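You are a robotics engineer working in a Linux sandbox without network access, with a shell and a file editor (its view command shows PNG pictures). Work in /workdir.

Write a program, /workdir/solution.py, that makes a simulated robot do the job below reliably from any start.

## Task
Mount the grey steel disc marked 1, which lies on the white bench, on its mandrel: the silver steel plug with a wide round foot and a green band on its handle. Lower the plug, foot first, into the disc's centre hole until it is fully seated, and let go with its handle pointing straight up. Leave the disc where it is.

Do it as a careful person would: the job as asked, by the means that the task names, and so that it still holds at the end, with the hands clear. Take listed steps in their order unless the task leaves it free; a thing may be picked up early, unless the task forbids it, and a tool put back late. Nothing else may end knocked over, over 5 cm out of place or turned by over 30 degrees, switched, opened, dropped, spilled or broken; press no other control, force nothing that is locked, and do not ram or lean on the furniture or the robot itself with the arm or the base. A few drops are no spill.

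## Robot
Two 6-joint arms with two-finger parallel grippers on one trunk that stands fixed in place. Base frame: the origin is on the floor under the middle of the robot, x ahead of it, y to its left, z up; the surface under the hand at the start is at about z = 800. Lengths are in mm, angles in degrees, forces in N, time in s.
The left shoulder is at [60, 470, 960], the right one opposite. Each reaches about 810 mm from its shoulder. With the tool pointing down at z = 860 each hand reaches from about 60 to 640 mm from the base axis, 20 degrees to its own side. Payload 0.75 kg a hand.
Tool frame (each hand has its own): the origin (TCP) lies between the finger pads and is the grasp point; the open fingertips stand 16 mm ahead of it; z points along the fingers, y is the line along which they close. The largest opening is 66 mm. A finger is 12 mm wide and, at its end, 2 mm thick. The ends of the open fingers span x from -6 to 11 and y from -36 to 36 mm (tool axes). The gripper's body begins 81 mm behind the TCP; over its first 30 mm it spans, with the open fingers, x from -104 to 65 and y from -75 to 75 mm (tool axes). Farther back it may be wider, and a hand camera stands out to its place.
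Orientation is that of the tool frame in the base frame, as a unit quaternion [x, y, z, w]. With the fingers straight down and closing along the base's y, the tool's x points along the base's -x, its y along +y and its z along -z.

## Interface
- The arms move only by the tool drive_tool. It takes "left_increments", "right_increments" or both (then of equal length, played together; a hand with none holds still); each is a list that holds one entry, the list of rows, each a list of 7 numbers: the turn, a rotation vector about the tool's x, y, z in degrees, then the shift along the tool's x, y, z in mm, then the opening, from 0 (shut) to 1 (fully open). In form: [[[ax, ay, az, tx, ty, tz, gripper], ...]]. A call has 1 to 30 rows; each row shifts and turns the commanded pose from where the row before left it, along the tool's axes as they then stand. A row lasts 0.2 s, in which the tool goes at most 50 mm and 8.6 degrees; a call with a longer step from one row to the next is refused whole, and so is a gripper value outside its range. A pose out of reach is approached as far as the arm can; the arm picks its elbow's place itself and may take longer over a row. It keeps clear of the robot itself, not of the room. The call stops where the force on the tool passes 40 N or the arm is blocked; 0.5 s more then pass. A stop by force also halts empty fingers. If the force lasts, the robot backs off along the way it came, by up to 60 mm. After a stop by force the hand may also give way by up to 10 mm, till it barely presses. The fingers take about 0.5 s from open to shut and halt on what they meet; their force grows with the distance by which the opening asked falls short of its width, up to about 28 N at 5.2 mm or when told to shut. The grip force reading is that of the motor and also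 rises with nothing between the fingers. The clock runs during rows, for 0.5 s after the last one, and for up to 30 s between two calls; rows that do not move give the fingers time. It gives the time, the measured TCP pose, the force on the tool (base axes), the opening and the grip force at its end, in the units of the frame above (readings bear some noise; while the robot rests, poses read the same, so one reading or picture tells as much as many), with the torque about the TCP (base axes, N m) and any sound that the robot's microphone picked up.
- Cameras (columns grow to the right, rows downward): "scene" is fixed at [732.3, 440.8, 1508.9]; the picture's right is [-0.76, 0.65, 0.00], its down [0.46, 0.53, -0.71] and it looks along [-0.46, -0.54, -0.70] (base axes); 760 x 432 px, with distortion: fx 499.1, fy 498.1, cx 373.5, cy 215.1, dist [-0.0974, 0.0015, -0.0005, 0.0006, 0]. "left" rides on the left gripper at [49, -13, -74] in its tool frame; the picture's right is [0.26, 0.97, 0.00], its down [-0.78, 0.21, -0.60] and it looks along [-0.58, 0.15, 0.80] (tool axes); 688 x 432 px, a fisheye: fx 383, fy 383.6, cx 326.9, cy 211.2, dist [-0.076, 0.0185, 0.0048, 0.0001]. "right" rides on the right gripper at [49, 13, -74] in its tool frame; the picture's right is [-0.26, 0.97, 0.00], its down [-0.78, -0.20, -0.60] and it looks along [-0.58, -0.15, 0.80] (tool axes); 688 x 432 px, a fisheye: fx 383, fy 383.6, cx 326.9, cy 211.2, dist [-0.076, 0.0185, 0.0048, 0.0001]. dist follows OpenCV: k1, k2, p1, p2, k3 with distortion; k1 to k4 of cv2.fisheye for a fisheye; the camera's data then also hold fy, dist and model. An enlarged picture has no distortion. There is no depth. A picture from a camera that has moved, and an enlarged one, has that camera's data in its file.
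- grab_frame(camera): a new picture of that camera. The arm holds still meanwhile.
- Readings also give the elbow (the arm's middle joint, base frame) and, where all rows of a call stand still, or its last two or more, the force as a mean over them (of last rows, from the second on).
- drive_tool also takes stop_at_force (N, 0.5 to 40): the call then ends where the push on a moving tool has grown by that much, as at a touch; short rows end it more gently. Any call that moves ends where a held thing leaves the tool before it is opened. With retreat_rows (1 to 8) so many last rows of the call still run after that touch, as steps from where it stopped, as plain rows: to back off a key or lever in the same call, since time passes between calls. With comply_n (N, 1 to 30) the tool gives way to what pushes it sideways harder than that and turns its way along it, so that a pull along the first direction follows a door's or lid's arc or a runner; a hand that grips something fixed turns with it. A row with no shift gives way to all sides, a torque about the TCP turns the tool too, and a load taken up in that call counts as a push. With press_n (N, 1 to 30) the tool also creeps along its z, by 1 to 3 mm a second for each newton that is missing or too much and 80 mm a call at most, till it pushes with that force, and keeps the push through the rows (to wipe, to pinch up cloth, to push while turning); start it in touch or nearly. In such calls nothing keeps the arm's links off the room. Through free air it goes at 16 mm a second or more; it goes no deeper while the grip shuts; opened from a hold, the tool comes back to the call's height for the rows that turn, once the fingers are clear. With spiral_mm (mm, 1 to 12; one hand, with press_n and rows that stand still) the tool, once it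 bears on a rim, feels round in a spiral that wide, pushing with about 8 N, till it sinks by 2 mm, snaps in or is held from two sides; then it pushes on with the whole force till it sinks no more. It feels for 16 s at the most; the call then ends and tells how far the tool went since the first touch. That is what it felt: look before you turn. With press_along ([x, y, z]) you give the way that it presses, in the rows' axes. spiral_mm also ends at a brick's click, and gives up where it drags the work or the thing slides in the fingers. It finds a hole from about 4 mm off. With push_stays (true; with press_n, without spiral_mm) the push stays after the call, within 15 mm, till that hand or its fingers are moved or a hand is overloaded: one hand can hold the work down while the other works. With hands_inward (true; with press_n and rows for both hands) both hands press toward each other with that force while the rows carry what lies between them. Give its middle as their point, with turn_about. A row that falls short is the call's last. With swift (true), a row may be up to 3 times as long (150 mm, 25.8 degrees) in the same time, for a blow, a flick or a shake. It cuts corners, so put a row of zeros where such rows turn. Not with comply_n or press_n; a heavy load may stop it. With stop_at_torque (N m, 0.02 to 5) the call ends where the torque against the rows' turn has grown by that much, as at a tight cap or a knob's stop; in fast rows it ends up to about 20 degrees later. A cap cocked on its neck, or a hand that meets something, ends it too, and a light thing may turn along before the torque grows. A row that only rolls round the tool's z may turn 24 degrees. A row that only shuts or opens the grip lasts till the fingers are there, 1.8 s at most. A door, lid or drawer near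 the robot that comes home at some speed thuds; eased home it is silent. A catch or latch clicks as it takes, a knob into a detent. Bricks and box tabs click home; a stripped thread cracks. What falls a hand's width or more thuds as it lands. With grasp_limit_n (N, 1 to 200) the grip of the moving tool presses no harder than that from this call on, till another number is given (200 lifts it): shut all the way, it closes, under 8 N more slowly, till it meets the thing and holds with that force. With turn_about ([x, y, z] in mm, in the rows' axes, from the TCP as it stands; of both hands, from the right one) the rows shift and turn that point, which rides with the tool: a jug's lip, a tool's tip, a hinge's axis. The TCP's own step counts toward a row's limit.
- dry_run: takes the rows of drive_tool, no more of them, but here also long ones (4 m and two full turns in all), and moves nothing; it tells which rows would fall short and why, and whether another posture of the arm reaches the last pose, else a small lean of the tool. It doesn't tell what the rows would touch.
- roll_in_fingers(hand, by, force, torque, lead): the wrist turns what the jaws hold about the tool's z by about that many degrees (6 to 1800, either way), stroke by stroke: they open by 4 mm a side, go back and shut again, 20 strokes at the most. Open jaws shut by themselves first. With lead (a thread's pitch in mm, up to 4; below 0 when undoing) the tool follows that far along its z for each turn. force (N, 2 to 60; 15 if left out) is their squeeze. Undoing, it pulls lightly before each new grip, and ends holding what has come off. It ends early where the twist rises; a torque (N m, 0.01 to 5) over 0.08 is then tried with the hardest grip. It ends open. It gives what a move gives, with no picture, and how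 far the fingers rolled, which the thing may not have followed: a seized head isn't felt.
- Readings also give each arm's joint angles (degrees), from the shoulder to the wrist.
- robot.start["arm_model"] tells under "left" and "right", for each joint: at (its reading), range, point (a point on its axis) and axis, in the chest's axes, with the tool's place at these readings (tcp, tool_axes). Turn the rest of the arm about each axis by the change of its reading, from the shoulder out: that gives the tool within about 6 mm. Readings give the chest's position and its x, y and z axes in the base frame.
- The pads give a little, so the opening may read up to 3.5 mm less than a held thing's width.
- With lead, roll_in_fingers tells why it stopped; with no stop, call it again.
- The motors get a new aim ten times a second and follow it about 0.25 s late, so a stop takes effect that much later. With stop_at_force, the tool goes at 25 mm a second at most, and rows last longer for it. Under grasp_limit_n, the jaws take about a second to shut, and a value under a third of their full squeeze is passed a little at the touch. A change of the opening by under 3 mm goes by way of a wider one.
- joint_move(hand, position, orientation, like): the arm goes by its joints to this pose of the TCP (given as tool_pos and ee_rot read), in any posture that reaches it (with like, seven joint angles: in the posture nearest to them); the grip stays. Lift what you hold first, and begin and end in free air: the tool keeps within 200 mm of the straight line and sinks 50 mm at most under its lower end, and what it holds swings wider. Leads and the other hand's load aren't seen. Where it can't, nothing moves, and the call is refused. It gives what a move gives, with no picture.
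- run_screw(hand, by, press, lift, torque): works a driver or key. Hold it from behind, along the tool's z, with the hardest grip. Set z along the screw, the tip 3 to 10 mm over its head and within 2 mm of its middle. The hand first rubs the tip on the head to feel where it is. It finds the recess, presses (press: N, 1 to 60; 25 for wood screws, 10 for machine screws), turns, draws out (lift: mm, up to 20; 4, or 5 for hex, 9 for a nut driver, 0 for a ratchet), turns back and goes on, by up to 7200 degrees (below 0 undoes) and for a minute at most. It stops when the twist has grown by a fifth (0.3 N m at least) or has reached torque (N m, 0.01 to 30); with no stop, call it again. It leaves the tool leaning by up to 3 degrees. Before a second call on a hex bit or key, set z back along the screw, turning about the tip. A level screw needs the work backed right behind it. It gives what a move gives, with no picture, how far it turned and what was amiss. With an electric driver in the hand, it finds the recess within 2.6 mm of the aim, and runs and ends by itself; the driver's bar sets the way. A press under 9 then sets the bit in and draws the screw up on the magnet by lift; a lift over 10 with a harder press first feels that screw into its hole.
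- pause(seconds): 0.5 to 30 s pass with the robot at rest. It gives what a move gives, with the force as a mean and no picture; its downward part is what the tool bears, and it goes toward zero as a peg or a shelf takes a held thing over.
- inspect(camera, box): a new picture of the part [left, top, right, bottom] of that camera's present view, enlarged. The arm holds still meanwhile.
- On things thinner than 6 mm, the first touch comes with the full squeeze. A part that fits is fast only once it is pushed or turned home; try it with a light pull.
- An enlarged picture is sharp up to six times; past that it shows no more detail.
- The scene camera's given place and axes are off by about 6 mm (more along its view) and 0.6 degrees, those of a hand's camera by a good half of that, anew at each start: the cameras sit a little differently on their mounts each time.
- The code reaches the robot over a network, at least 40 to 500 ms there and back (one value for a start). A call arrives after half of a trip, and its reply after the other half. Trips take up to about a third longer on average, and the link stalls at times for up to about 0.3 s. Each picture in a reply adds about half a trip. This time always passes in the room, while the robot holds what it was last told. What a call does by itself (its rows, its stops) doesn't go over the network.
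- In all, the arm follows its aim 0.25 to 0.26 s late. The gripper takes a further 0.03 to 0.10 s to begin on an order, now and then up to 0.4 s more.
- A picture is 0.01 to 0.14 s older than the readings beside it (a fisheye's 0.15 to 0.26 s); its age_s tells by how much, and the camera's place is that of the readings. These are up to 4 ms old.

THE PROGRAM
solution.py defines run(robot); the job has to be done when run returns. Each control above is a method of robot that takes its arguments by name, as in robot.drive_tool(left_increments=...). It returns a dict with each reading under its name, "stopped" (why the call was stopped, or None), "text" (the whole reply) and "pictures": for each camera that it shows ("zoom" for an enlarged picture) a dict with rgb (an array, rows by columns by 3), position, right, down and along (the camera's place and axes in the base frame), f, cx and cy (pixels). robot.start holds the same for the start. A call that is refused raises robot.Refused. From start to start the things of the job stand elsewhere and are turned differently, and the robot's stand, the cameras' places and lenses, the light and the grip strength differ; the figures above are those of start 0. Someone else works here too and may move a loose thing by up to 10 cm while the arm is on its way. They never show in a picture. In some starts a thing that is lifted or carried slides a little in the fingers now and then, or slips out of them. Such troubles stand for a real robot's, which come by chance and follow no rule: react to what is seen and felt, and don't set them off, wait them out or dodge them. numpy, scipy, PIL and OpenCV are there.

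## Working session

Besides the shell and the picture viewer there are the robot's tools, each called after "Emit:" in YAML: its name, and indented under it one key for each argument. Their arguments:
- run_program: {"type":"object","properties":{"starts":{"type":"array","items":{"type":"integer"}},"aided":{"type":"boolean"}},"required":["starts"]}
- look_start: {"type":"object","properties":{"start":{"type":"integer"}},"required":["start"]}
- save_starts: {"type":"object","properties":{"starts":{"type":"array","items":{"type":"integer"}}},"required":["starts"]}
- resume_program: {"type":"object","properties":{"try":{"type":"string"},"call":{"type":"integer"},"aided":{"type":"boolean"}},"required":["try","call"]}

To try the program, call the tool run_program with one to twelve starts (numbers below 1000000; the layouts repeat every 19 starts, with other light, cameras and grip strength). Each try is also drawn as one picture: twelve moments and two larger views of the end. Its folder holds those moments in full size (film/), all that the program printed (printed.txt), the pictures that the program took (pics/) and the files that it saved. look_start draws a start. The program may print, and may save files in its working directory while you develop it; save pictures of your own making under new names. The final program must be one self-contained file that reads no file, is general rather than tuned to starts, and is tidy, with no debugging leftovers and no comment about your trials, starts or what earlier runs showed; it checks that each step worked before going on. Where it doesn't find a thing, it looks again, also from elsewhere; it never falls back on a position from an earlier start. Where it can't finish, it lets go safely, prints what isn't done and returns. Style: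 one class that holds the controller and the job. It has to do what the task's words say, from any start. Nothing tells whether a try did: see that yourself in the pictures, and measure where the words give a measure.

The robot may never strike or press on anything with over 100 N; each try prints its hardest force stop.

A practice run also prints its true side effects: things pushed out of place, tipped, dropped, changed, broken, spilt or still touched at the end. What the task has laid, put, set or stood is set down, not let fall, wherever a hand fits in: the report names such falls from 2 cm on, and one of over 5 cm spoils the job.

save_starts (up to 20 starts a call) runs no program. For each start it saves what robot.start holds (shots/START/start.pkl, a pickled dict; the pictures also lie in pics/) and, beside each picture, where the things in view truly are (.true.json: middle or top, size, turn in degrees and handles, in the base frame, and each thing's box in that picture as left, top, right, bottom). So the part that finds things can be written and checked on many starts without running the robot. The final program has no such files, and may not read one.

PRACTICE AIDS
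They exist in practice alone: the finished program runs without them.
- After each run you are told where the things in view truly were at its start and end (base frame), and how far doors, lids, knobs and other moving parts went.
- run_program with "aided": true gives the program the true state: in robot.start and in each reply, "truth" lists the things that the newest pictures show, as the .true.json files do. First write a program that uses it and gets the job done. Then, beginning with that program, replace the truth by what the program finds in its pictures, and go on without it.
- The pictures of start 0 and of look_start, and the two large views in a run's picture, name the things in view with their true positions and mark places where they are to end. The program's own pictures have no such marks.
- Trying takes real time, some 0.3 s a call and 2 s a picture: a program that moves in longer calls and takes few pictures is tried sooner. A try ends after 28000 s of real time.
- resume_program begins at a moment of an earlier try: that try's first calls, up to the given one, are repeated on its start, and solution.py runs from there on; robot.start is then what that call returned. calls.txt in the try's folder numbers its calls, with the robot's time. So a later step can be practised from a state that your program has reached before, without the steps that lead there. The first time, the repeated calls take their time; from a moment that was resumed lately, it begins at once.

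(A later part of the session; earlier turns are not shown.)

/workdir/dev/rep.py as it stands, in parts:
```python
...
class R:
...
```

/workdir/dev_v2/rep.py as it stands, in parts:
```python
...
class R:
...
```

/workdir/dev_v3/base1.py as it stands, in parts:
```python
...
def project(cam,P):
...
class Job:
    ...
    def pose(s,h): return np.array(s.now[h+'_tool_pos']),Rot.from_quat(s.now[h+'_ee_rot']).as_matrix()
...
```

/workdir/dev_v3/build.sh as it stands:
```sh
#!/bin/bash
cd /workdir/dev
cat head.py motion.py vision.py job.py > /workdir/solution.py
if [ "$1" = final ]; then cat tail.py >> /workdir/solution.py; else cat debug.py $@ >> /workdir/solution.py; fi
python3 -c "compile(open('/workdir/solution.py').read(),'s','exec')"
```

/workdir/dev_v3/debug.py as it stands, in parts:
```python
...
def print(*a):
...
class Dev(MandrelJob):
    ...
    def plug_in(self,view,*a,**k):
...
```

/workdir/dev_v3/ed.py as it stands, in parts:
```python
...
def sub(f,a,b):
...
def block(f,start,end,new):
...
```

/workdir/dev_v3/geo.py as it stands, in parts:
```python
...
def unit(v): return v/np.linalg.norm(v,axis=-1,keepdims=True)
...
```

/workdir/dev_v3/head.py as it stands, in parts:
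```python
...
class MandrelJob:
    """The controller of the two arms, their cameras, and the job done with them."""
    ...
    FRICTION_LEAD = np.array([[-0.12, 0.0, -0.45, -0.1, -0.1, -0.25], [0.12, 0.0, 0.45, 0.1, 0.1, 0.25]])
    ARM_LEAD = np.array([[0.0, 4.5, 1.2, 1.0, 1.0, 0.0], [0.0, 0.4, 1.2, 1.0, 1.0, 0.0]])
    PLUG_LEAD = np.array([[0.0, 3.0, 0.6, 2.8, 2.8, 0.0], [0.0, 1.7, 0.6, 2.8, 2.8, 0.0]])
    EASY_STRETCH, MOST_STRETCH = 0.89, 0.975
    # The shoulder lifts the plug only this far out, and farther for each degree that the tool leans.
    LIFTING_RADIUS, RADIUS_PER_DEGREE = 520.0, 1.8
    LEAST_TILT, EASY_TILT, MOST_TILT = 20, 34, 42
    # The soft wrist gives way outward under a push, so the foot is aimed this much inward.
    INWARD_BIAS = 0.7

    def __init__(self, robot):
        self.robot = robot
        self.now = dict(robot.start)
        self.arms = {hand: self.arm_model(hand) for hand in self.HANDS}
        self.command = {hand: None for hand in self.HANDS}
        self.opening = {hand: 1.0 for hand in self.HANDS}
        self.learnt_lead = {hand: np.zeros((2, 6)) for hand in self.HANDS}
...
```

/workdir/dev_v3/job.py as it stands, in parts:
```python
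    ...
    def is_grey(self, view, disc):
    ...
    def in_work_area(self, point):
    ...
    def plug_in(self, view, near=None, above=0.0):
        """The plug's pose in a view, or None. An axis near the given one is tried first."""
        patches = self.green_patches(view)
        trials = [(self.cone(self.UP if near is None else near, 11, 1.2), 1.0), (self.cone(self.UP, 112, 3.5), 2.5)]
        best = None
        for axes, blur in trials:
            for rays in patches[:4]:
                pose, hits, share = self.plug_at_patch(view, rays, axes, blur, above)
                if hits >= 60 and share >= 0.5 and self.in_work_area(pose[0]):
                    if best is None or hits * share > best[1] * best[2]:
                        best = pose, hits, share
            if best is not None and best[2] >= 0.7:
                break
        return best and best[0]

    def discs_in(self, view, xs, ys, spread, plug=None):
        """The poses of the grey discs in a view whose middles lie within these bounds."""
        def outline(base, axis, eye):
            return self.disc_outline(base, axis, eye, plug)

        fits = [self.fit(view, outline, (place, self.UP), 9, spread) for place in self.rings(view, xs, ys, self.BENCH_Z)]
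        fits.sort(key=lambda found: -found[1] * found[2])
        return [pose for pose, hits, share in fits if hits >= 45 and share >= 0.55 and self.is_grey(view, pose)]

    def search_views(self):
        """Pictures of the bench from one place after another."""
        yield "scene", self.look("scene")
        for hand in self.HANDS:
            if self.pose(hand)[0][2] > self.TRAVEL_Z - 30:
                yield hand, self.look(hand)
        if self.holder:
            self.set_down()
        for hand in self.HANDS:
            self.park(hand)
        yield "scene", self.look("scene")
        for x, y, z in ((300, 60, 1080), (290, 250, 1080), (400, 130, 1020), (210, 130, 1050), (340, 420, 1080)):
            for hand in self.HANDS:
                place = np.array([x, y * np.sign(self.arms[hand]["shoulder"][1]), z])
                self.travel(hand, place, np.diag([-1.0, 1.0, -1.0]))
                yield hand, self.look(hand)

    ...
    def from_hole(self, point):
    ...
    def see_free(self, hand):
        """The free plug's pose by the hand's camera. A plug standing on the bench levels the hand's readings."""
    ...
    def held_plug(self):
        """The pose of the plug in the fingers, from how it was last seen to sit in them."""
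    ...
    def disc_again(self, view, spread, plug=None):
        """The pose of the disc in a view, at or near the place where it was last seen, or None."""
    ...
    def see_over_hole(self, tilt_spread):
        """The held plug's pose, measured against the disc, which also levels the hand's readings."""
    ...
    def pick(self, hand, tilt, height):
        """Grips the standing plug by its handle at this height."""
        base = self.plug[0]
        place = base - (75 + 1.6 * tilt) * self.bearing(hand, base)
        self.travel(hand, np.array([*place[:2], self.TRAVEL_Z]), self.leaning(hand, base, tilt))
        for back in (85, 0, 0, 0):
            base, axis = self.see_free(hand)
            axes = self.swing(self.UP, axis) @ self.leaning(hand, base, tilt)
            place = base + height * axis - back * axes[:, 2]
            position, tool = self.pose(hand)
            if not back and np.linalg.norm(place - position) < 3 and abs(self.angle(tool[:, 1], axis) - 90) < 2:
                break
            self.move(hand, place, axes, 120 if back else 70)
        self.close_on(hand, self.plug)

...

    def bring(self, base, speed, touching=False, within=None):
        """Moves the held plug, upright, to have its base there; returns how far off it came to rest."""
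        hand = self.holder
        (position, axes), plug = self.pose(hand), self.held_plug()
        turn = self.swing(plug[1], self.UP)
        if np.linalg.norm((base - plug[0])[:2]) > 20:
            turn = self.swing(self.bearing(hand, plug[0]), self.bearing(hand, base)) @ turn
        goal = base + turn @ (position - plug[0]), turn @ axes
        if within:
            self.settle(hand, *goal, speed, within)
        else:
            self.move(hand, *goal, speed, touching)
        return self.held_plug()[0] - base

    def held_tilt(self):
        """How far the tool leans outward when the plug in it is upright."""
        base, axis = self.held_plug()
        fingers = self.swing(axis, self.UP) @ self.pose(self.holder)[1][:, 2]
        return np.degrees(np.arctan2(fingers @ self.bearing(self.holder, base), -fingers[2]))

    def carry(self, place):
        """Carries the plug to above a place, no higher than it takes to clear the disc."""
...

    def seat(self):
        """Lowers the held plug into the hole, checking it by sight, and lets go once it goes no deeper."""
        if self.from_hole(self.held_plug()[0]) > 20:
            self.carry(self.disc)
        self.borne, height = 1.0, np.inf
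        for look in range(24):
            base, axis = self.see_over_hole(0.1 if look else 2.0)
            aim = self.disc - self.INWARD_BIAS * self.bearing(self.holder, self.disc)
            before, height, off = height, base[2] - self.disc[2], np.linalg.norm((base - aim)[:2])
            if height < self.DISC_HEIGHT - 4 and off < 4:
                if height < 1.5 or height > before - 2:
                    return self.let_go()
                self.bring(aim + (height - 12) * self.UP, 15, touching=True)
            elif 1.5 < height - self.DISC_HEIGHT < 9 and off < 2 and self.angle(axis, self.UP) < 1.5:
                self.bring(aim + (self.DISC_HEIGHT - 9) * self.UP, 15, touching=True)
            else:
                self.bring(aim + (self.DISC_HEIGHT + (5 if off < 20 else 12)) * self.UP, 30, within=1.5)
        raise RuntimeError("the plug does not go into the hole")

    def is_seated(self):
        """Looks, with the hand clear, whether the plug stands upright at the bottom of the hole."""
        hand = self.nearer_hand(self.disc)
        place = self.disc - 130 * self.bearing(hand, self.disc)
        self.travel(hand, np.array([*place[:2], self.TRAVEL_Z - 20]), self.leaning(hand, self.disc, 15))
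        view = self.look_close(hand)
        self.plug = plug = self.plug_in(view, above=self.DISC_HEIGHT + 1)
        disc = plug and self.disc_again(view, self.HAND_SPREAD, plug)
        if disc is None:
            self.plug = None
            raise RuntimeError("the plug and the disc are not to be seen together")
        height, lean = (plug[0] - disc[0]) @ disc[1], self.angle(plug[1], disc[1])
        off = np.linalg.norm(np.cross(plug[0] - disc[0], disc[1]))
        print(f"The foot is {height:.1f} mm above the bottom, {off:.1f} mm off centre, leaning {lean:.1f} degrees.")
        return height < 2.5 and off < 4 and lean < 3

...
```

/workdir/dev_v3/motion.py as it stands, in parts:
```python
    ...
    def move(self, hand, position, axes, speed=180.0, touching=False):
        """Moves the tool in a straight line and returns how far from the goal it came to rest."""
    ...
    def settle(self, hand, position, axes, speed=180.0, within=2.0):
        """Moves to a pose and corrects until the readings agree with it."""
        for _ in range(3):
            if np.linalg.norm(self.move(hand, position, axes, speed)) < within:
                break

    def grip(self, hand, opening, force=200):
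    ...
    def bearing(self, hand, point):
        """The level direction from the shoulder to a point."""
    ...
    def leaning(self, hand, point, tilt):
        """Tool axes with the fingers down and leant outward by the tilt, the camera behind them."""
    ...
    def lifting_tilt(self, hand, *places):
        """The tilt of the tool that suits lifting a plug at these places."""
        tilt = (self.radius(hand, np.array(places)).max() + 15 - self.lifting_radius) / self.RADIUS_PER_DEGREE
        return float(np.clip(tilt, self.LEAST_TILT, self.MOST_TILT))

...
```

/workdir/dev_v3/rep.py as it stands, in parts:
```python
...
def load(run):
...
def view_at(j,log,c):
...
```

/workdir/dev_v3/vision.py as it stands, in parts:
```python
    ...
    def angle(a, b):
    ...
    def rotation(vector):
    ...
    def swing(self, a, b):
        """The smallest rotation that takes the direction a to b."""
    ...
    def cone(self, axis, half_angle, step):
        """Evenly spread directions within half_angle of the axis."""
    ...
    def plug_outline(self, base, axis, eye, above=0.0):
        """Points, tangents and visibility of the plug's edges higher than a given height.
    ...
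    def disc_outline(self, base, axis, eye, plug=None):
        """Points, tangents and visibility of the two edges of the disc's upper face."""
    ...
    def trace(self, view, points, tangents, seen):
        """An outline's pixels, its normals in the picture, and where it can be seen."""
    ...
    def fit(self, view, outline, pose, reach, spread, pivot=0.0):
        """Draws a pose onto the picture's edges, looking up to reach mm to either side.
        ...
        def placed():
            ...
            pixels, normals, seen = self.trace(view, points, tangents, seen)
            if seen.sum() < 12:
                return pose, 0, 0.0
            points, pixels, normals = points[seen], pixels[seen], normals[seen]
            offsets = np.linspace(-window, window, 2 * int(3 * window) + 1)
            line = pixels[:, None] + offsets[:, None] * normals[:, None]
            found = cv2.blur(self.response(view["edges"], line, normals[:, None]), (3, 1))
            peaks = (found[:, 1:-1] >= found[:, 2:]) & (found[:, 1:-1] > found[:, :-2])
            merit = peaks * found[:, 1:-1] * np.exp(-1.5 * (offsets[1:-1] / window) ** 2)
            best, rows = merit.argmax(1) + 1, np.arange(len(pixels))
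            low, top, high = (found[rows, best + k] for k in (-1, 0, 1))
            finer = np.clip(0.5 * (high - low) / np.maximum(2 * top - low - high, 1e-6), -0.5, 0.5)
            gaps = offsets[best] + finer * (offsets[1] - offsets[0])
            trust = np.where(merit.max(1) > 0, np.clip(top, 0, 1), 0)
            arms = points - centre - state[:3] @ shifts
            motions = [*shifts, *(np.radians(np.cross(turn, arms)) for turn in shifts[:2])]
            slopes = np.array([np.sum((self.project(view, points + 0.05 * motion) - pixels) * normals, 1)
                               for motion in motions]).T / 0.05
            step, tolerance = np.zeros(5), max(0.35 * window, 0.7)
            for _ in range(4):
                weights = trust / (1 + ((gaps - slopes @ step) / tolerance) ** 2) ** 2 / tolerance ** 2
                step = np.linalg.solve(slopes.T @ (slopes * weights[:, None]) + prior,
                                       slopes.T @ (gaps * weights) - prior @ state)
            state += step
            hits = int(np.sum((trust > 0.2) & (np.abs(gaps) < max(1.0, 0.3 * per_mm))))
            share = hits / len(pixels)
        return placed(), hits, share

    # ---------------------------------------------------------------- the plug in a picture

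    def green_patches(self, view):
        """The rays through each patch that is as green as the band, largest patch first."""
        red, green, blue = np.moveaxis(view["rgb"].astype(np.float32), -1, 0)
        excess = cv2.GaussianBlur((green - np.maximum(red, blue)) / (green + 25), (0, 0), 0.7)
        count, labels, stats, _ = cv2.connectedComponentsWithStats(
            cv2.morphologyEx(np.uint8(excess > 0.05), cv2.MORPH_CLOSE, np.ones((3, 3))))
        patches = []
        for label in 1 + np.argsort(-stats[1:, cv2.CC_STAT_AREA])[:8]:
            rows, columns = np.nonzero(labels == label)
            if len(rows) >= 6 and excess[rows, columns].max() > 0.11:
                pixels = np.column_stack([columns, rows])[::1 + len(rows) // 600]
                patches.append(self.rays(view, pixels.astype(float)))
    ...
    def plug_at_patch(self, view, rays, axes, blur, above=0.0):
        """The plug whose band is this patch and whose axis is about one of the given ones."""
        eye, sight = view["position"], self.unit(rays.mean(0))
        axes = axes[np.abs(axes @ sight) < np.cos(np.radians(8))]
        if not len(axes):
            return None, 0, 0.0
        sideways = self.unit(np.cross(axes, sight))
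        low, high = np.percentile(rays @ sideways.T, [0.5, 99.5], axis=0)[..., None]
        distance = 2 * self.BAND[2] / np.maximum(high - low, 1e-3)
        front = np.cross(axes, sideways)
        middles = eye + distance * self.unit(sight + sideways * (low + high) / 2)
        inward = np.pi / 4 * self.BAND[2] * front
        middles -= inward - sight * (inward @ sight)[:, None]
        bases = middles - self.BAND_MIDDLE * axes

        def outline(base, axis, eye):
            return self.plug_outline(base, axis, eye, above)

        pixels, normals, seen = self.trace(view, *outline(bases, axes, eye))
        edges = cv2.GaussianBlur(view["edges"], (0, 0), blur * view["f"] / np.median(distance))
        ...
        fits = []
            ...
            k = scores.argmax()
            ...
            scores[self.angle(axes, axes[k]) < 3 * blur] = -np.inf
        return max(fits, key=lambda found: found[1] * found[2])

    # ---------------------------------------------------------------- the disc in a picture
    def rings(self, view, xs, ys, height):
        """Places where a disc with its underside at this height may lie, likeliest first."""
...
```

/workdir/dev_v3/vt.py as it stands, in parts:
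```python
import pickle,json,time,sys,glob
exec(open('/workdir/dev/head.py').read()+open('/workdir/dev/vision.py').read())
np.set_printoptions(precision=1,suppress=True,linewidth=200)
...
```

View /tmp/z.png

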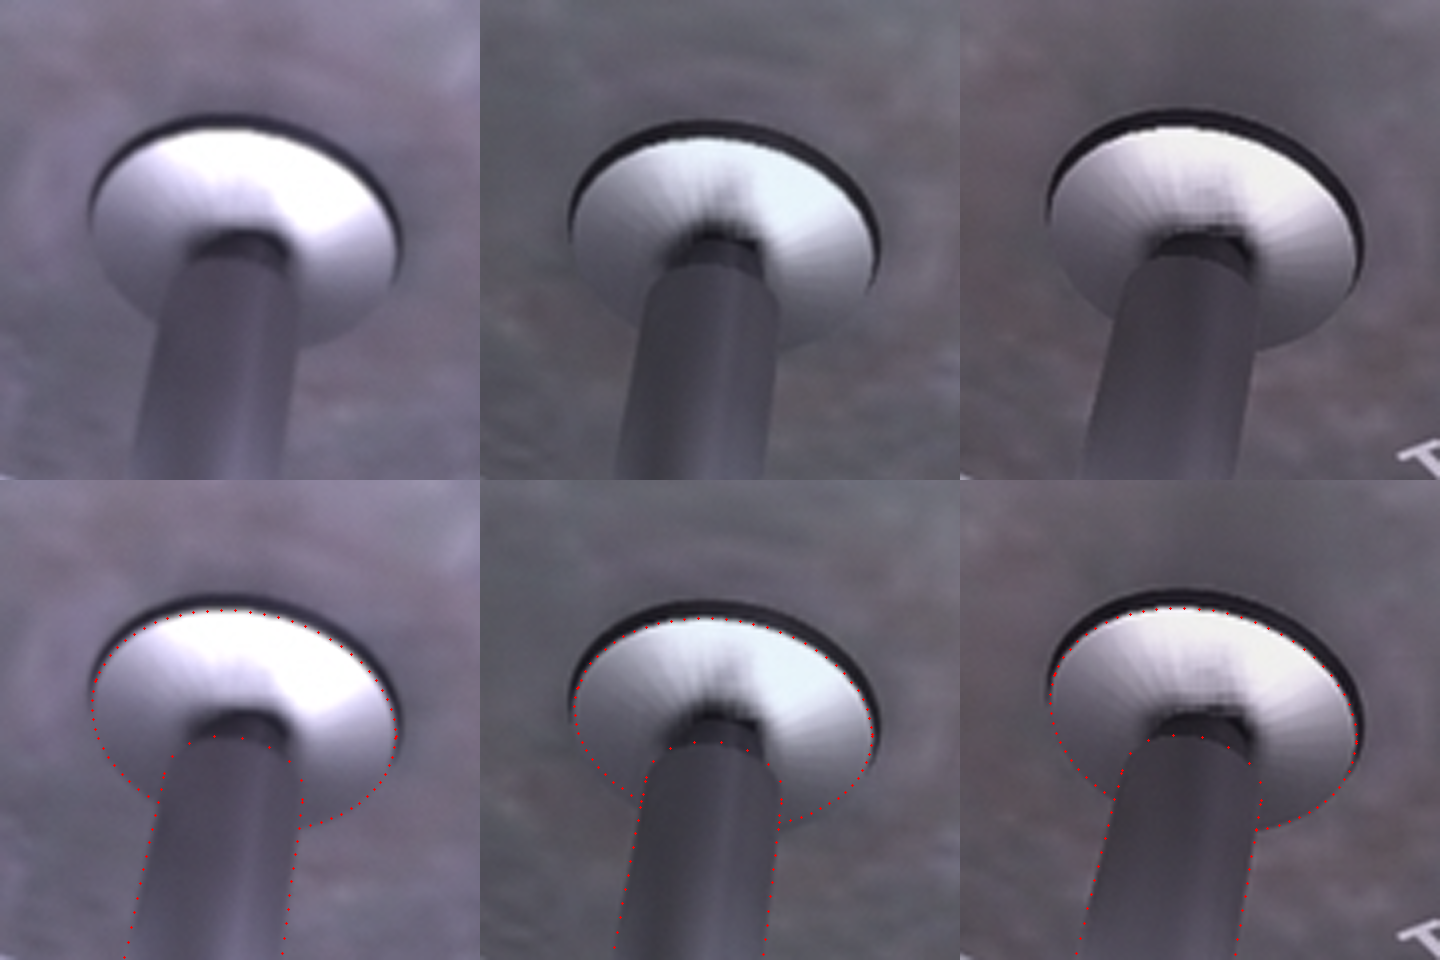

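```bash
cd /workdir/dev; cat > z.py <<'E'
from rep import *
import sys
ims=[]
for run,c in (('014_start12',67),('014_start7',62),('014_start17',69),('014_start11',None)):
    j,log=load(run)
    if c is None: c=[i+1 for i,l in enumerate(log) if l[0]=='inspect'][-1]
    v,t=view_at(j,log,c)
    f0=j.fit; fits=[]
    def f(*a,**k):
        r=f0(*a,**k); fits.append(r); return r
    j.fit=f
    p=j.plug_in(v,above=19)
    print(run)
    for q,h,s in fits: print('  ',q[0],np.degrees(q[1][:2]),h,round(s,2))
    mid=j.project(v,p[0]+95*p[1]).astype(int)
    im=v['rgb'][mid[1]-45:mid[1]+45,mid[0]-45:mid[0]+45,::-1]
    im=cv2.resize(im,None,fx=4,fy=4,interpolation=cv2.INTER_CUBIC); raw=im.copy()
    u,n,s=j.trace(v,*j.plug_outline(*p,v['position'],19))
    for x in u[s]: cv2.circle(im,tuple(np.round((x-mid+45.5)*4-0.5).astype(int)),1,(0,0,255),-1)
    ims.append(np.vstack([raw,im]))
cv2.imwrite('/tmp/z.png',np.hstack(ims))
E
python3 z.py
```

```text
014_start12
   [421.3 179.  791.1] [ 0.9 -4.2] 119 0.75
   [421.3 179.1 791.3] [ 0.8 -4.1] 120 0.76
   [421.3 179.  791.1] [ 0.9 -4.2] 119 0.75
   [420.2 179.6 794.8] [-0.9 -2.8] 130 0.82
014_start7
   [402.  126.4 802.2] [2.4 2.4] 126 0.8
   [396.5 131.1 802.1] [ 5.3 -0.1] 103 0.65
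   [401.9 126.4 802.3] [2.4 2.5] 126 0.8
   [402.  126.4 802.2] [2.4 2.4] 126 0.8
014_start17
   [384.2 132.3 806.3] [ 0.9 -0.3] 126 0.8
   [378.7 137.2 806.2] [ 3.9 -3. ] 104 0.66
   [378.8 137.2 806.1] [ 4.  -3.1] 104 0.66
   [384.3 132.3 806.2] [ 0.9 -0.4] 126 0.8
014_start11
   [490.1 171.2 797.1] [-0.3 -1.9] 138 0.87
   [485.1 174.8 794.9] [ 3.9 -4.9] 110 0.7
   [490.1 171.2 797.1] [-0.3 -1.9] 138 0.87
   [485.1 174.8 794.8] [ 4.  -4.9] 108 0.68
```

View /tmp/z.png

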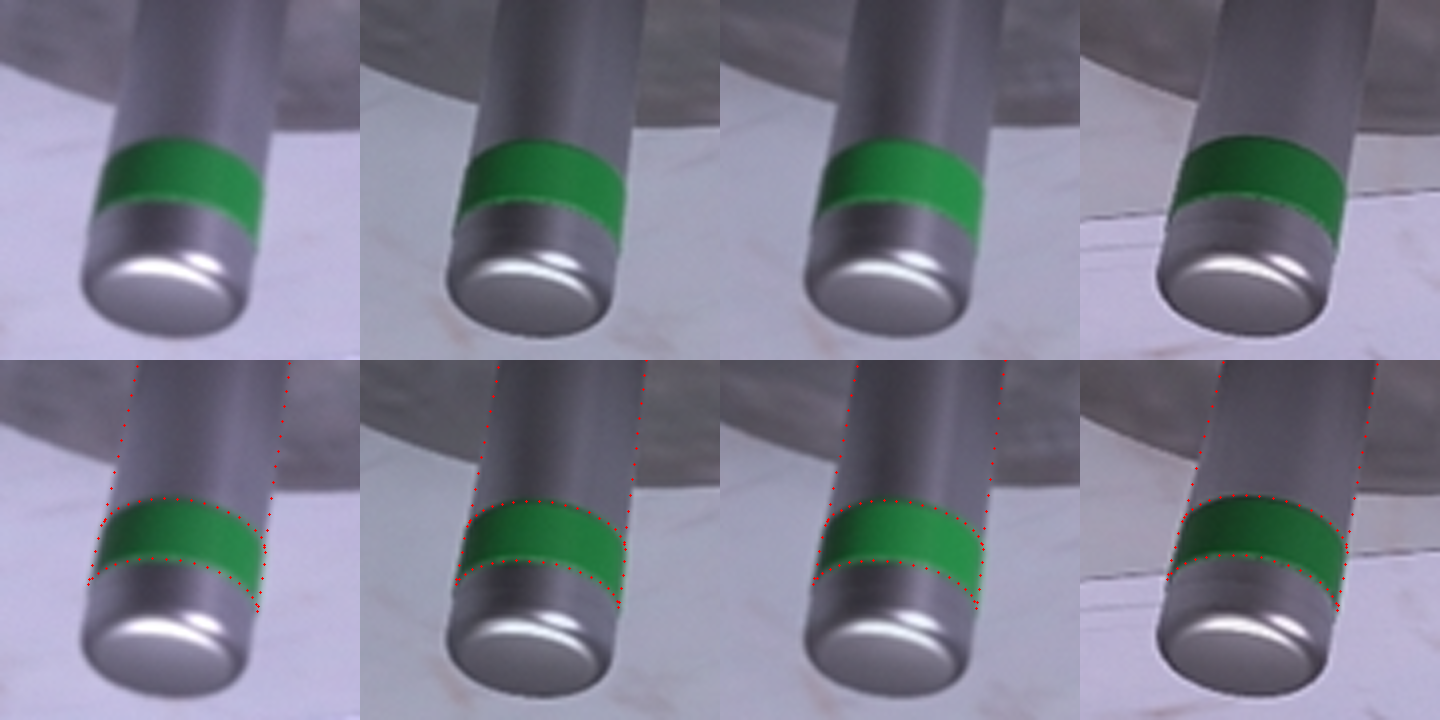

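```bash
cd /workdir/dev; cat > z.py <<'E'
from rep import *
import glob,os
for d in sorted(glob.glob('/workdir/runs/01[34]_*')):
    run=os.path.basename(d)
    j,log=load(run)
    import re
    txt=open(d+'/dbg.txt').read().splitlines()
    for i,l in enumerate(txt):
        if l.startswith('The foot'):
            c=int(re.search(r'_c(\d+)',txt[i-2]).group(1))
            v,t=view_at(j,log,c)
            j.disc=np.array([*t['steel disc']['centre'][:2],800.])
            p=j.plug_in(v,above=19); dd=j.disc_again(v,j.HAND_SPREAD,p)
            h=(p[0]-dd[0])@dd[1]
            out=lambda b,a,e: j.plug_outline(b,a,e,19)
            res=[]
            for sp in ((0.1,5,0.05),(0.03,5,0.02)):
                q,hits,share=j.fit(v,out,(dd[0]+max(h,0)*dd[1],dd[1]),3,sp)
                res.append((round((q[0]-dd[0])@dd[1],1),hits,round(share,2)))
            print(run,'true',t['bore plug']['centre'][2]-857,t['bore plug']['tilt'],'free',round(h,1),round(j.angle(p[1],dd[1]),1),res)
E
python3 z.py
```

```text
013_start0 true 0.0 0 free -2.1 2.9 [(np.float64(2.1), 24, 0.15), (np.float64(2.1), 24, 0.15)]
013_start10 true 0.0 0 free 0.3 0.3 [(np.float64(0.2), 133, 0.84), (np.float64(0.2), 134, 0.85)]
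013_start15 true 0.0 0 free 0.5 0.4 [(np.float64(0.4), 133, 0.84), (np.float64(0.4), 134, 0.85)]
013_start4 true 0.0 0 free 5.5 4.8 [(np.float64(5.5), 76, 0.48), (np.float64(5.5), 73, 0.46)]Traceback (most recent call last):
  File "/workdir/dev/z.py", line 14, in <module>
    h=(p[0]-dd[0])@dd[1]
            ~~^^^
TypeError: 'NoneType' object is not subscriptable
```

```bash
cd /workdir/dev; cat > z.py <<'E'
from rep import *
import glob,os,re
rng=np.random.default_rng(0)
for d in sorted(glob.glob('/workdir/runs/01[34]_*')):
    run=os.path.basename(d)
    j,log=load(run)
    txt=open(d+'/dbg.txt').read().splitlines()
    for i,l in enumerate(txt):
        m=re.search(r'grip (\w+) .*twist \[([^\]]*)\] (\S+)',l)
        if m: tw=np.array(m.group(2).split(),float); hand=m.group(1); j.rise[hand]=float(m.group(3))
        if l.startswith('The foot'):
          s=''
          for k in range(3):
            j.twist[hand]=j.rotation(tw+k*rng.normal(size=3))
            c=int(re.search(r'_c(\d+)',txt[i-2]).group(1))
            v,t=view_at(j,log,c)
            j.disc=np.array([*t['steel disc']['centre'][:2],800.])
            p=j.plug_in(v,above=19); dd=j.disc_again(v,j.HAND_SPREAD,p)
            if dd is None: s+=' NODISC'; continue
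            out=lambda b,a,e: j.plug_outline(b,a,e,19)
            for seed in (p,dd):
                q,hits,share=j.fit(v,out,seed,2,(1,2,1.5))
                s+=f' {(q[0]-dd[0])@dd[1]:5.1f}/{j.angle(q[1],dd[1]):.1f}/{hits:3d}'
            s+=' |'
          print(run.ljust(12),t['bore plug']['centre'][2]-857,t['bore plug']['tilt'],s)
E
python3 z.py
```

```text
013_start0   0.0 0    0.7/0.3/137   0.5/0.3/138 |   0.7/0.3/137   0.6/0.3/138 |  -0.8/2.4/137   2.7/0.6/ 74 |
013_start10  0.0 0    0.5/0.3/137   0.4/0.3/137 |   0.5/0.2/137   0.4/0.3/137 |   0.5/0.2/137   0.4/0.2/137 |
013_start15  0.0 0    0.6/0.3/136   0.4/0.3/136 |   0.6/0.3/136   0.4/0.3/136 |   0.7/0.3/136   0.5/0.3/136 |
013_start4   0.0 0    0.6/0.2/137   0.5/0.2/137 |   0.6/0.2/137   0.5/0.2/137 |   0.7/0.2/137   0.5/0.2/137 |
013_start5   0.0 0    0.7/0.3/137   0.5/0.4/139 |   0.7/0.3/137   0.5/0.4/139 |   0.7/0.4/137   0.6/0.4/139 |
013_start6   0.0 0    0.9/0.4/132   0.6/0.4/135 |   0.9/0.3/132   0.6/0.3/135 |   0.9/0.3/132   0.6/0.3/135 |
014_start11  0.0 0    0.8/0.3/138   0.6/0.4/138 |   0.8/0.3/138   0.6/0.4/138 |   0.8/0.3/138   0.6/0.4/138 |
014_start12  0.0 0   -2.6/2.4/119   0.5/0.3/131 |   1.1/0.3/128   0.6/0.3/132 |   1.1/0.3/128   0.6/0.3/132 |
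014_start13  0.0 0    0.7/0.3/138   0.5/0.3/139 |   0.7/0.3/138   0.5/0.3/139 | NODISC
014_start14  11.0 4   15.5/8.3/134   0.1/0.8/ 34 |  15.5/8.2/134   0.1/0.8/ 34 |  11.8/4.2/134  -1.9/1.2/ 71 |
014_start14  11.0 3   11.3/3.2/133  -2.0/1.5/ 75 |  11.3/3.2/133  -2.0/1.5/ 75 |  11.2/3.2/133  -2.0/1.5/ 77 |
014_start14  11.0 2   10.9/2.6/133  -1.7/1.4/ 73 |  10.9/2.6/134  -1.7/1.4/ 72 |  10.9/2.6/133  -1.7/1.4/ 73 |
014_start14  0.0 0    0.5/0.2/138   0.4/0.2/138 |   0.5/0.2/138   0.4/0.2/138 |   0.5/0.2/138   0.4/0.2/138 |
014_start16  0.0 0    0.7/0.3/139   0.5/0.3/139 |   0.7/0.3/139   0.5/0.3/139 |   0.6/0.3/139   0.5/0.3/139 |
014_start17  0.0 0   -2.4/2.2/126   0.0/0.7/133 |  -2.4/2.2/126   0.0/0.7/133 |   1.1/6.2/126   0.3/0.8/ 61 |
014_start18  0.0 0    0.6/0.3/135   0.5/0.3/135 |   4.3/4.4/135  -0.8/1.2/ 65 |   0.6/0.3/135   0.5/0.3/135 |
014_start3   0.0 0    0.4/0.3/139   0.2/0.2/139 |   0.4/0.3/139   0.2/0.2/139 |   0.4/0.3/139   0.2/0.2/139 |
014_start7   0.0 0   -2.2/2.0/126  -0.4/0.9/132 |  -2.1/2.0/126  -0.4/0.9/133 |  -2.2/2.0/126  -0.4/0.9/133 |
014_start8   0.0 0    0.9/0.3/136   0.5/0.3/137 |   0.9/0.3/136   0.5/0.3/137 |   4.9/4.6/136  -0.5/1.2/ 64 |
014_start9   12.0 4   13.2/4.7/127  -0.1/0.5/ 52 |  13.2/4.6/127  -0.1/0.5/ 52 |  13.2/4.6/127  -0.1/0.5/ 52 |
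014_start9   12.0 4   12.9/4.3/131  -0.1/0.6/ 54 |  12.9/4.3/131  -0.1/0.6/ 54 |  11.5/6.3/131   2.5/0.9/ 59 |
014_start9   12.0 4   12.7/3.9/128   0.1/0.8/ 54 |  12.7/3.9/128   0.1/0.8/ 54 |  12.6/3.9/128   0.1/0.8/ 54 |
014_start9   12.0 3   12.4/3.1/125  -0.4/1.1/ 61 |  12.3/3.1/125  -0.4/1.1/ 61 |  12.3/3.1/125  -0.4/1.1/ 61 |
014_start9   0.0 0    0.6/0.3/135   0.4/0.3/133 |  -0.6/2.5/135  -0.7/0.2/ 44 |   0.5/0.3/135   0.4/0.3/133 |
```

```bash
cd /workdir/dev; cat > z.py <<'E'
from rep import *
import glob,os,re,time
from multiprocessing import Pool
def one(d):
    rng=np.random.default_rng(0)
    run=os.path.basename(d); res=[]
    j,log=load(run)
    txt=open(d+'/dbg.txt').read().splitlines()
    for i,l in enumerate(txt):
        m=re.search(r'grip (\w+) .*twist \[([^\]]*)\] (\S+)',l)
        if m: tw=np.array(m.group(2).split(),float); hand=m.group(1); rise=float(m.group(3))
        if l.startswith('The foot'):
          for k in range(6):
            j.twist[hand]=j.rotation(tw+1.5*rng.normal(size=3)); j.rise[hand]=rise+3*rng.normal()
            c=int(re.search(r'_c(\d+)',txt[i-2]).group(1))
            v,t=view_at(j,log,c)
            j.disc=np.array([*t['steel disc']['centre'][:2],800.])
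            p=j.plug_in(v,above=19)
            def outline(base, axis, eye): return j.disc_outline(base, axis, eye, p)
            place=j.rings(v,*((x-130,x+130) for x in j.disc[:2]),800.)[0]
            A=[j.fit(v,outline,(place,j.UP),9,j.HAND_SPREAD)]
            B=[j.fit(v,outline,(place,j.UP),r,j.HAND_SPREAD) for r in (9,4)]
            C=[j.fit(v,outline,(place,a),6,j.HAND_SPREAD,18) for a in j.cone(j.UP,4,3)]
            sight=j.unit(place+18*j.UP-v['position'])
            D=[j.fit(v,outline,(place+s*sight,j.UP),6,j.HAND_SPREAD) for s in (0,-8,8)]
            E=[j.fit(v,outline,(place+s*sight,j.UP),9,j.HAND_SPREAD) for s in (0,-10,10)]
            best=max(A+B+C+D+E,key=lambda f:f[1]*f[2])
            row=[]
            for S in (A,B,C,D,E):
                b=max(S,key=lambda f:f[1]*f[2]); row.append((j.angle(b[0][1],best[0][1]),b[2],best[2]))
            res.append(row)
    return res
if __name__=='__main__':
    R=np.array(sum(Pool(4).map(one,sorted(glob.glob('/workdir/runs/01[34]_*'))),[]))
    print(R.shape,(R[:,:,0]>0.7).sum(0))
    np.set_printoptions(precision=2)
    print(R[R[:,0,0]>0.7][:,0]); print(np.sort(R[:,0,2])[:10])
E
nproc; python3 z.py
```

```text
2
(144, 5, 3) [19 19  9 10  1]
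[[2.07 0.59 0.94]
 [4.14 0.69 0.95]
 [2.2  0.62 0.96]
 [4.16 0.65 0.92]
 [1.93 0.47 0.62]
 [4.29 0.64 0.92]
 [4.39 0.62 0.91]
 [4.36 0.62 0.91]
 [1.85 0.46 0.64]
 [4.25 0.61 0.93]
 [2.45 0.42 0.44]
 [4.39 0.61 0.92]
 [4.27 0.62 0.91]
 [2.11 0.6  0.94]
 [2.11 0.6  0.94]
 [2.09 0.6  0.94]
 [2.1  0.63 0.67]
 [4.05 0.68 0.93]
 [4.05 0.67 0.94]]
[0.44 0.6  0.61 0.62 0.62 0.62 0.62 0.62 0.62 0.63]
```

```bash
cd /workdir/dev; cat > p1.py <<'E'
from ed import *
block('job.py','    def discs_in(','    def search_views(','''    def discs_in(self, view, xs, ys, spread, plug=None):
        """The poses of the grey discs in a view whose middles lie within these bounds."""
        def outline(base, axis, eye):
            return self.disc_outline(base, axis, eye, plug)

        fits = [self.fit_in_depth(view, outline, (place, self.UP), 9, spread, (0, -9, 9, -18, 18))
                for place in self.rings(view, xs, ys, self.BENCH_Z)]
        return [pose for pose, hits, share in sorted(fits, key=self.merit, reverse=True)
                if hits >= 45 and share >= 0.55 and self.is_grey(view, pose)]

''')
sub('vision.py','''        return placed(), hits, share
''','''        return placed(), hits, share

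    @staticmethod
    def merit(found):
        return found[1] * found[2]

    def fit_in_depth(self, view, outline, pose, reach, spread, depths, pivot=0.0):
        """The best of the fits that begin these distances nearer or farther along the line of sight."""
        sight, fits = self.unit(pose[0] + pivot * pose[1] - view["position"]), []
        for depth in depths:
            fits.append(self.fit(view, outline, (pose[0] + depth * sight, pose[1]), reach, spread, pivot))
            if fits[-1][2] > 0.86:
                break
        return max(fits, key=self.merit)
''')
sub('vision.py','''        return max(fits, key=lambda found: found[1] * found[2])
''','''        best = max(fits, key=self.merit)
        if best[2] < 0.5:
            return best
        return self.fit_in_depth(view, outline, best[0], 1.5, (2, 2, 4), (0, -4, 4), self.BAND_MIDDLE / 2)
''')
sub('job.py','''                pose, hits, share = self.plug_at_patch(view, rays, axes, blur, above)
                if hits >= 60 and share >= 0.5 and self.in_work_area(pose[0]):
                    if best is None or hits * share > best[1] * best[2]:
                        best = pose, hits, share
''','''                pose, hits, share = found = self.plug_at_patch(view, rays, axes, blur, above)
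                if hits >= 60 and share >= 0.5 and self.in_work_area(pose[0]):
                    best = max(best or found, found, key=self.merit)
''')
sub('vision.py','''            merit = peaks *''','''            weighed = peaks *''')
sub('vision.py','merit.argmax(1)','weighed.argmax(1)')
sub('vision.py','merit.max(1)','weighed.max(1)')
E
cat ed.py; python3 p1.py
cat > z.py <<'E'
from rep import *
import glob,os,re,time
from multiprocessing import Pool
def one(d):
    rng=np.random.default_rng(0)
    run=os.path.basename(d); res=[]
    j,log=load(run)
    txt=open(d+'/dbg.txt').read().splitlines()
    for i,l in enumerate(txt):
        m=re.search(r'grip (\w+) .*twist \[([^\]]*)\] (\S+)',l)
        if m: tw=np.array(m.group(2).split(),float); hand=m.group(1); rise=float(m.group(3))
        if l.startswith('The foot'):
          s=''
          for k in range(6):
            j.twist[hand]=j.rotation(tw+1.5*rng.normal(size=3)); j.rise[hand]=rise+3*rng.normal()
            c=int(re.search(r'_c(\d+)',txt[i-2]).group(1))
            v,t=view_at(j,log,c)
            j.disc=np.array([*t['steel disc']['centre'][:2],800.])
            p=j.plug_in(v,above=19); dd=p and j.disc_again(v,j.HAND_SPREAD,p)
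            s+= f' {(p[0]-dd[0])@dd[1]:5.1f}/{j.angle(p[1],dd[1]):.1f}' if dd else ' NONE'
          res.append(f"{run:12} {t['bore plug']['centre'][2]-857:5} {t['bore plug']['tilt']} {s}")
    return res
if __name__=='__main__':
    print('\n'.join(sum(Pool(2).map(one,sorted(glob.glob('/workdir/runs/01[34]_*'))),[])))
E
python3 z.py
```

```text
import os
os.chdir('/workdir/dev')
def sub(f,a,b):
    s=open(f).read(); assert s.count(a)==1,(f,a,s.count(a)); open(f,'w').write(s.replace(a,b))
def block(f,start,end,new):
    s=open(f).read(); i=s.index(start); k=s.index(end,i) if end else len(s); open(f,'w').write(s[:i]+new+s[k:])
013_start0     0.0 0    0.8/0.3   0.7/0.3   0.7/0.3   0.8/0.3   0.7/0.3   0.8/0.3
013_start10    0.0 0    0.5/0.2   0.6/0.2   0.5/0.2   0.5/0.2   0.5/0.2   0.5/0.2
013_start15    0.0 0    0.7/0.3   0.6/0.3   0.6/0.3   0.7/0.3   0.7/0.3   0.7/0.3
013_start4     0.0 0    0.6/0.2   0.6/0.2   0.7/0.2   0.6/0.2   0.6/0.2   0.7/0.2
013_start5     0.0 0    0.7/0.3   0.6/0.3   0.7/0.4   0.7/0.3   0.7/0.4   0.7/0.4
013_start6     0.0 0    0.1/0.7   0.1/0.7   0.1/0.6   0.1/0.7   0.1/0.7   0.1/0.7
014_start11    0.0 0    0.8/0.3   0.8/0.3   0.8/0.3   0.8/0.3   0.8/0.3   0.8/0.3
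014_start12    0.0 0    1.1/0.3   1.1/0.3   0.8/0.4   1.1/0.3   1.1/0.3   1.1/0.3
014_start13    0.0 0    0.7/0.3   0.7/0.3   0.7/0.3   0.8/0.4   0.7/0.3   0.7/0.3
014_start14   11.0 4   11.4/4.3  11.5/4.3  11.4/4.3  11.4/4.3  11.4/4.3  15.2/8.4
014_start14   11.0 3   10.8/3.2  10.8/3.3  10.8/3.3  10.8/3.2  10.8/3.3  10.8/3.3
014_start14   11.0 2   14.9/6.9  10.5/2.7  10.5/2.7  10.5/2.7  10.5/2.7 NONE
014_start14    0.0 0    0.5/0.2   0.5/0.2   0.5/0.2   0.5/0.1   0.5/0.2   0.5/0.1
014_start16    0.0 0    0.7/0.3   0.7/0.3   0.6/0.3   0.7/0.3   0.7/0.3   0.7/0.3
014_start17    0.0 0    0.2/0.8   0.2/0.8   0.2/0.8   0.2/0.8   0.4/0.7   0.2/0.8
014_start18    0.0 0    0.6/0.3   0.6/0.3   0.6/0.3   0.6/0.3   0.6/0.3   0.6/0.3
014_start3     0.0 0    0.4/0.3   0.4/0.3   0.4/0.3   0.4/0.3   0.4/0.3   0.4/0.3
014_start7     0.0 0    0.1/0.9   0.1/0.9  -0.0/0.9   0.1/0.9   0.1/0.9   0.2/0.9
014_start8     0.0 0    0.9/0.3   0.9/0.3   0.9/0.3   0.9/0.3   0.9/0.3   0.9/0.3
014_start9    12.0 4   13.2/4.7  13.2/4.7  13.2/4.6  13.2/4.7  13.2/4.6  13.2/4.7
014_start9    12.0 4   13.3/4.1  13.3/4.1  13.3/4.1  13.3/4.1  13.3/4.1  13.3/4.1
014_start9    12.0 4   16.4/8.0  12.7/3.9  12.7/3.9  12.7/3.9  12.7/3.9  12.7/3.9
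014_start9    12.0 3   12.9/3.0  12.9/3.0  12.9/3.0  12.8/3.0  12.9/3.0  12.9/3.0
014_start9     0.0 0    0.6/0.3   0.6/0.3   0.7/0.3   0.6/0.3   0.6/0.3   0.6/0.3
```

```bash
cd /workdir/dev; cat > p2.py <<'E'
from ed import *
block('job.py','    def bring(','    def held_tilt(','''    def bring(self, base, speed, touching=False, within=None, axis=UP):
        """Moves the held plug to have its base there; returns how far off it came to rest."""
        hand = self.holder
        (position, axes), plug = self.pose(hand), self.held_plug()
        turn = self.swing(plug[1], axis)
        if np.linalg.norm((base - plug[0])[:2]) > 20:
            turn = self.swing(self.bearing(hand, plug[0]), self.bearing(hand, base)) @ turn
        goal = base + turn @ (position - plug[0]), turn @ axes
        if within:
            self.settle(hand, *goal, speed, within)
        else:
            self.move(hand, *goal, speed, touching)
        return self.held_plug()[0] - base

''')
block('job.py','    def seat(','    def is_seated(','''    def ease_in(self, height, axis, stalls):
        """Pushes the foot on into the hole. One that leans or has caught is first rocked past upright."""
        inward, lean = -self.bearing(self.holder, self.disc), self.angle(axis, self.UP)
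        if lean > 1.2 or stalls or height > self.DISC_HEIGHT - 3:
            way = self.unit((self.UP - axis) * [1, 1, 0] + np.radians(0.7) * inward)
            rock = self.rotation(min(2 + lean + 1.5 * stalls, 8) * np.cross(self.UP, way))
            self.bring(self.disc + (height - 5) * self.UP + way, 6, touching=True, axis=rock @ self.UP)
            height = self.held_plug()[0][2] - self.disc[2]
        self.bring(self.disc + (height - 11) * self.UP + inward, 15, touching=True)

    def seat(self):
        """Lowers the held plug into the hole, checking it by sight, and lets go once it is at the bottom."""
        if self.from_hole(self.held_plug()[0]) > 20:
            self.carry(self.disc)
        self.borne, height, stalls = 1.0, np.inf, 0
        for look in range(30):
            base, axis = self.see_over_hole(0.1 if look else 2.0)
            before, height, off = height, base[2] - self.disc[2], self.from_hole(base)
            stalls = stalls + 1 if abs(height - before) < 1.2 else 0
            inside = off < 4 and height < self.DISC_HEIGHT - 3
            at_mouth = off < 2.5 and height < self.DISC_HEIGHT + 1.5
            aim = self.disc - self.INWARD_BIAS * self.bearing(self.holder, self.disc)
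            lined_up = np.linalg.norm((base - aim)[:2]) < 1.6 and self.angle(axis, self.UP) < 1.5
            if inside and (height < 1.5 or stalls >= (2 if height < 4 else 6)):
                return self.let_go()
            if inside or at_mouth and stalls < 2:
                self.ease_in(height, axis, stalls)
            elif lined_up and 1.5 < height - self.DISC_HEIGHT < 9:
                self.bring(aim + (self.DISC_HEIGHT - 9) * self.UP, 15, touching=True)
            elif height < self.DISC_HEIGHT + 1.5:
                self.bring(base * [1, 1, 0] + (self.disc[2] + self.DISC_HEIGHT + 7) * self.UP, 20, touching=True)
            else:
                self.bring(aim + (self.DISC_HEIGHT + (5 if off < 20 else 12)) * self.UP, 30, within=1.2)
        raise RuntimeError("the plug does not go into the hole")

''')
sub('head.py','INWARD_BIAS = 0.7','INWARD_BIAS = 1.6')
sub('motion.py','''        """Moves to a pose and corrects until the readings agree with it."""
        for _ in range(3):
            if np.linalg.norm(self.move(hand, position, axes, speed)) < within:
                break
''','''        """Moves to a pose and corrects until the readings agree with it, unless something holds the tool back."""
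        for _ in range(3):
            if not within < np.linalg.norm(self.move(hand, position, axes, speed)) < 12:
                break
''')
sub('job.py','''            base, axis = self.see_free(hand)
            axes = self.swing(self.UP, axis) @ self.leaning(hand, base, tilt)
''','''            base, axis = self.see_free(hand)
            if back and height == self.LIFTING_GRIP:
                tilt = max(tilt, self.lifting_tilt(hand, base))
            axes = self.swing(self.UP, axis) @ self.leaning(hand, base, tilt)
''')
sub('motion.py','.max() + 15 - self.lifting_radius','.max() + 20 - self.lifting_radius')
E
python3 p2.py
cat > exp4.py <<'E'

class Exp(Dev):
    hold_on=False
    def let_go(self):
        if not self.hold_on: super().let_go()
    def seat(self):
        if self.from_hole(self.held_plug()[0]) > 20:
            self.carry(self.disc)
        biases=[-1.0,-0.5,0.0,1.6,3.0,-1.5,1.6]
        for k,b in enumerate(biases):
            self.INWARD_BIAS=b; self.hold_on=k<len(biases)-1
            print('BIAS',b)
            try: MandrelJob.seat(self)
            finally: self.hold_on=False
            if k<len(biases)-1:
                for h in (10,20,30): self.bring(self.disc+h*self.UP,20,touching=True)
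Dev=Exp
E
./build.sh exp4.py
```

```text
(no output)
```

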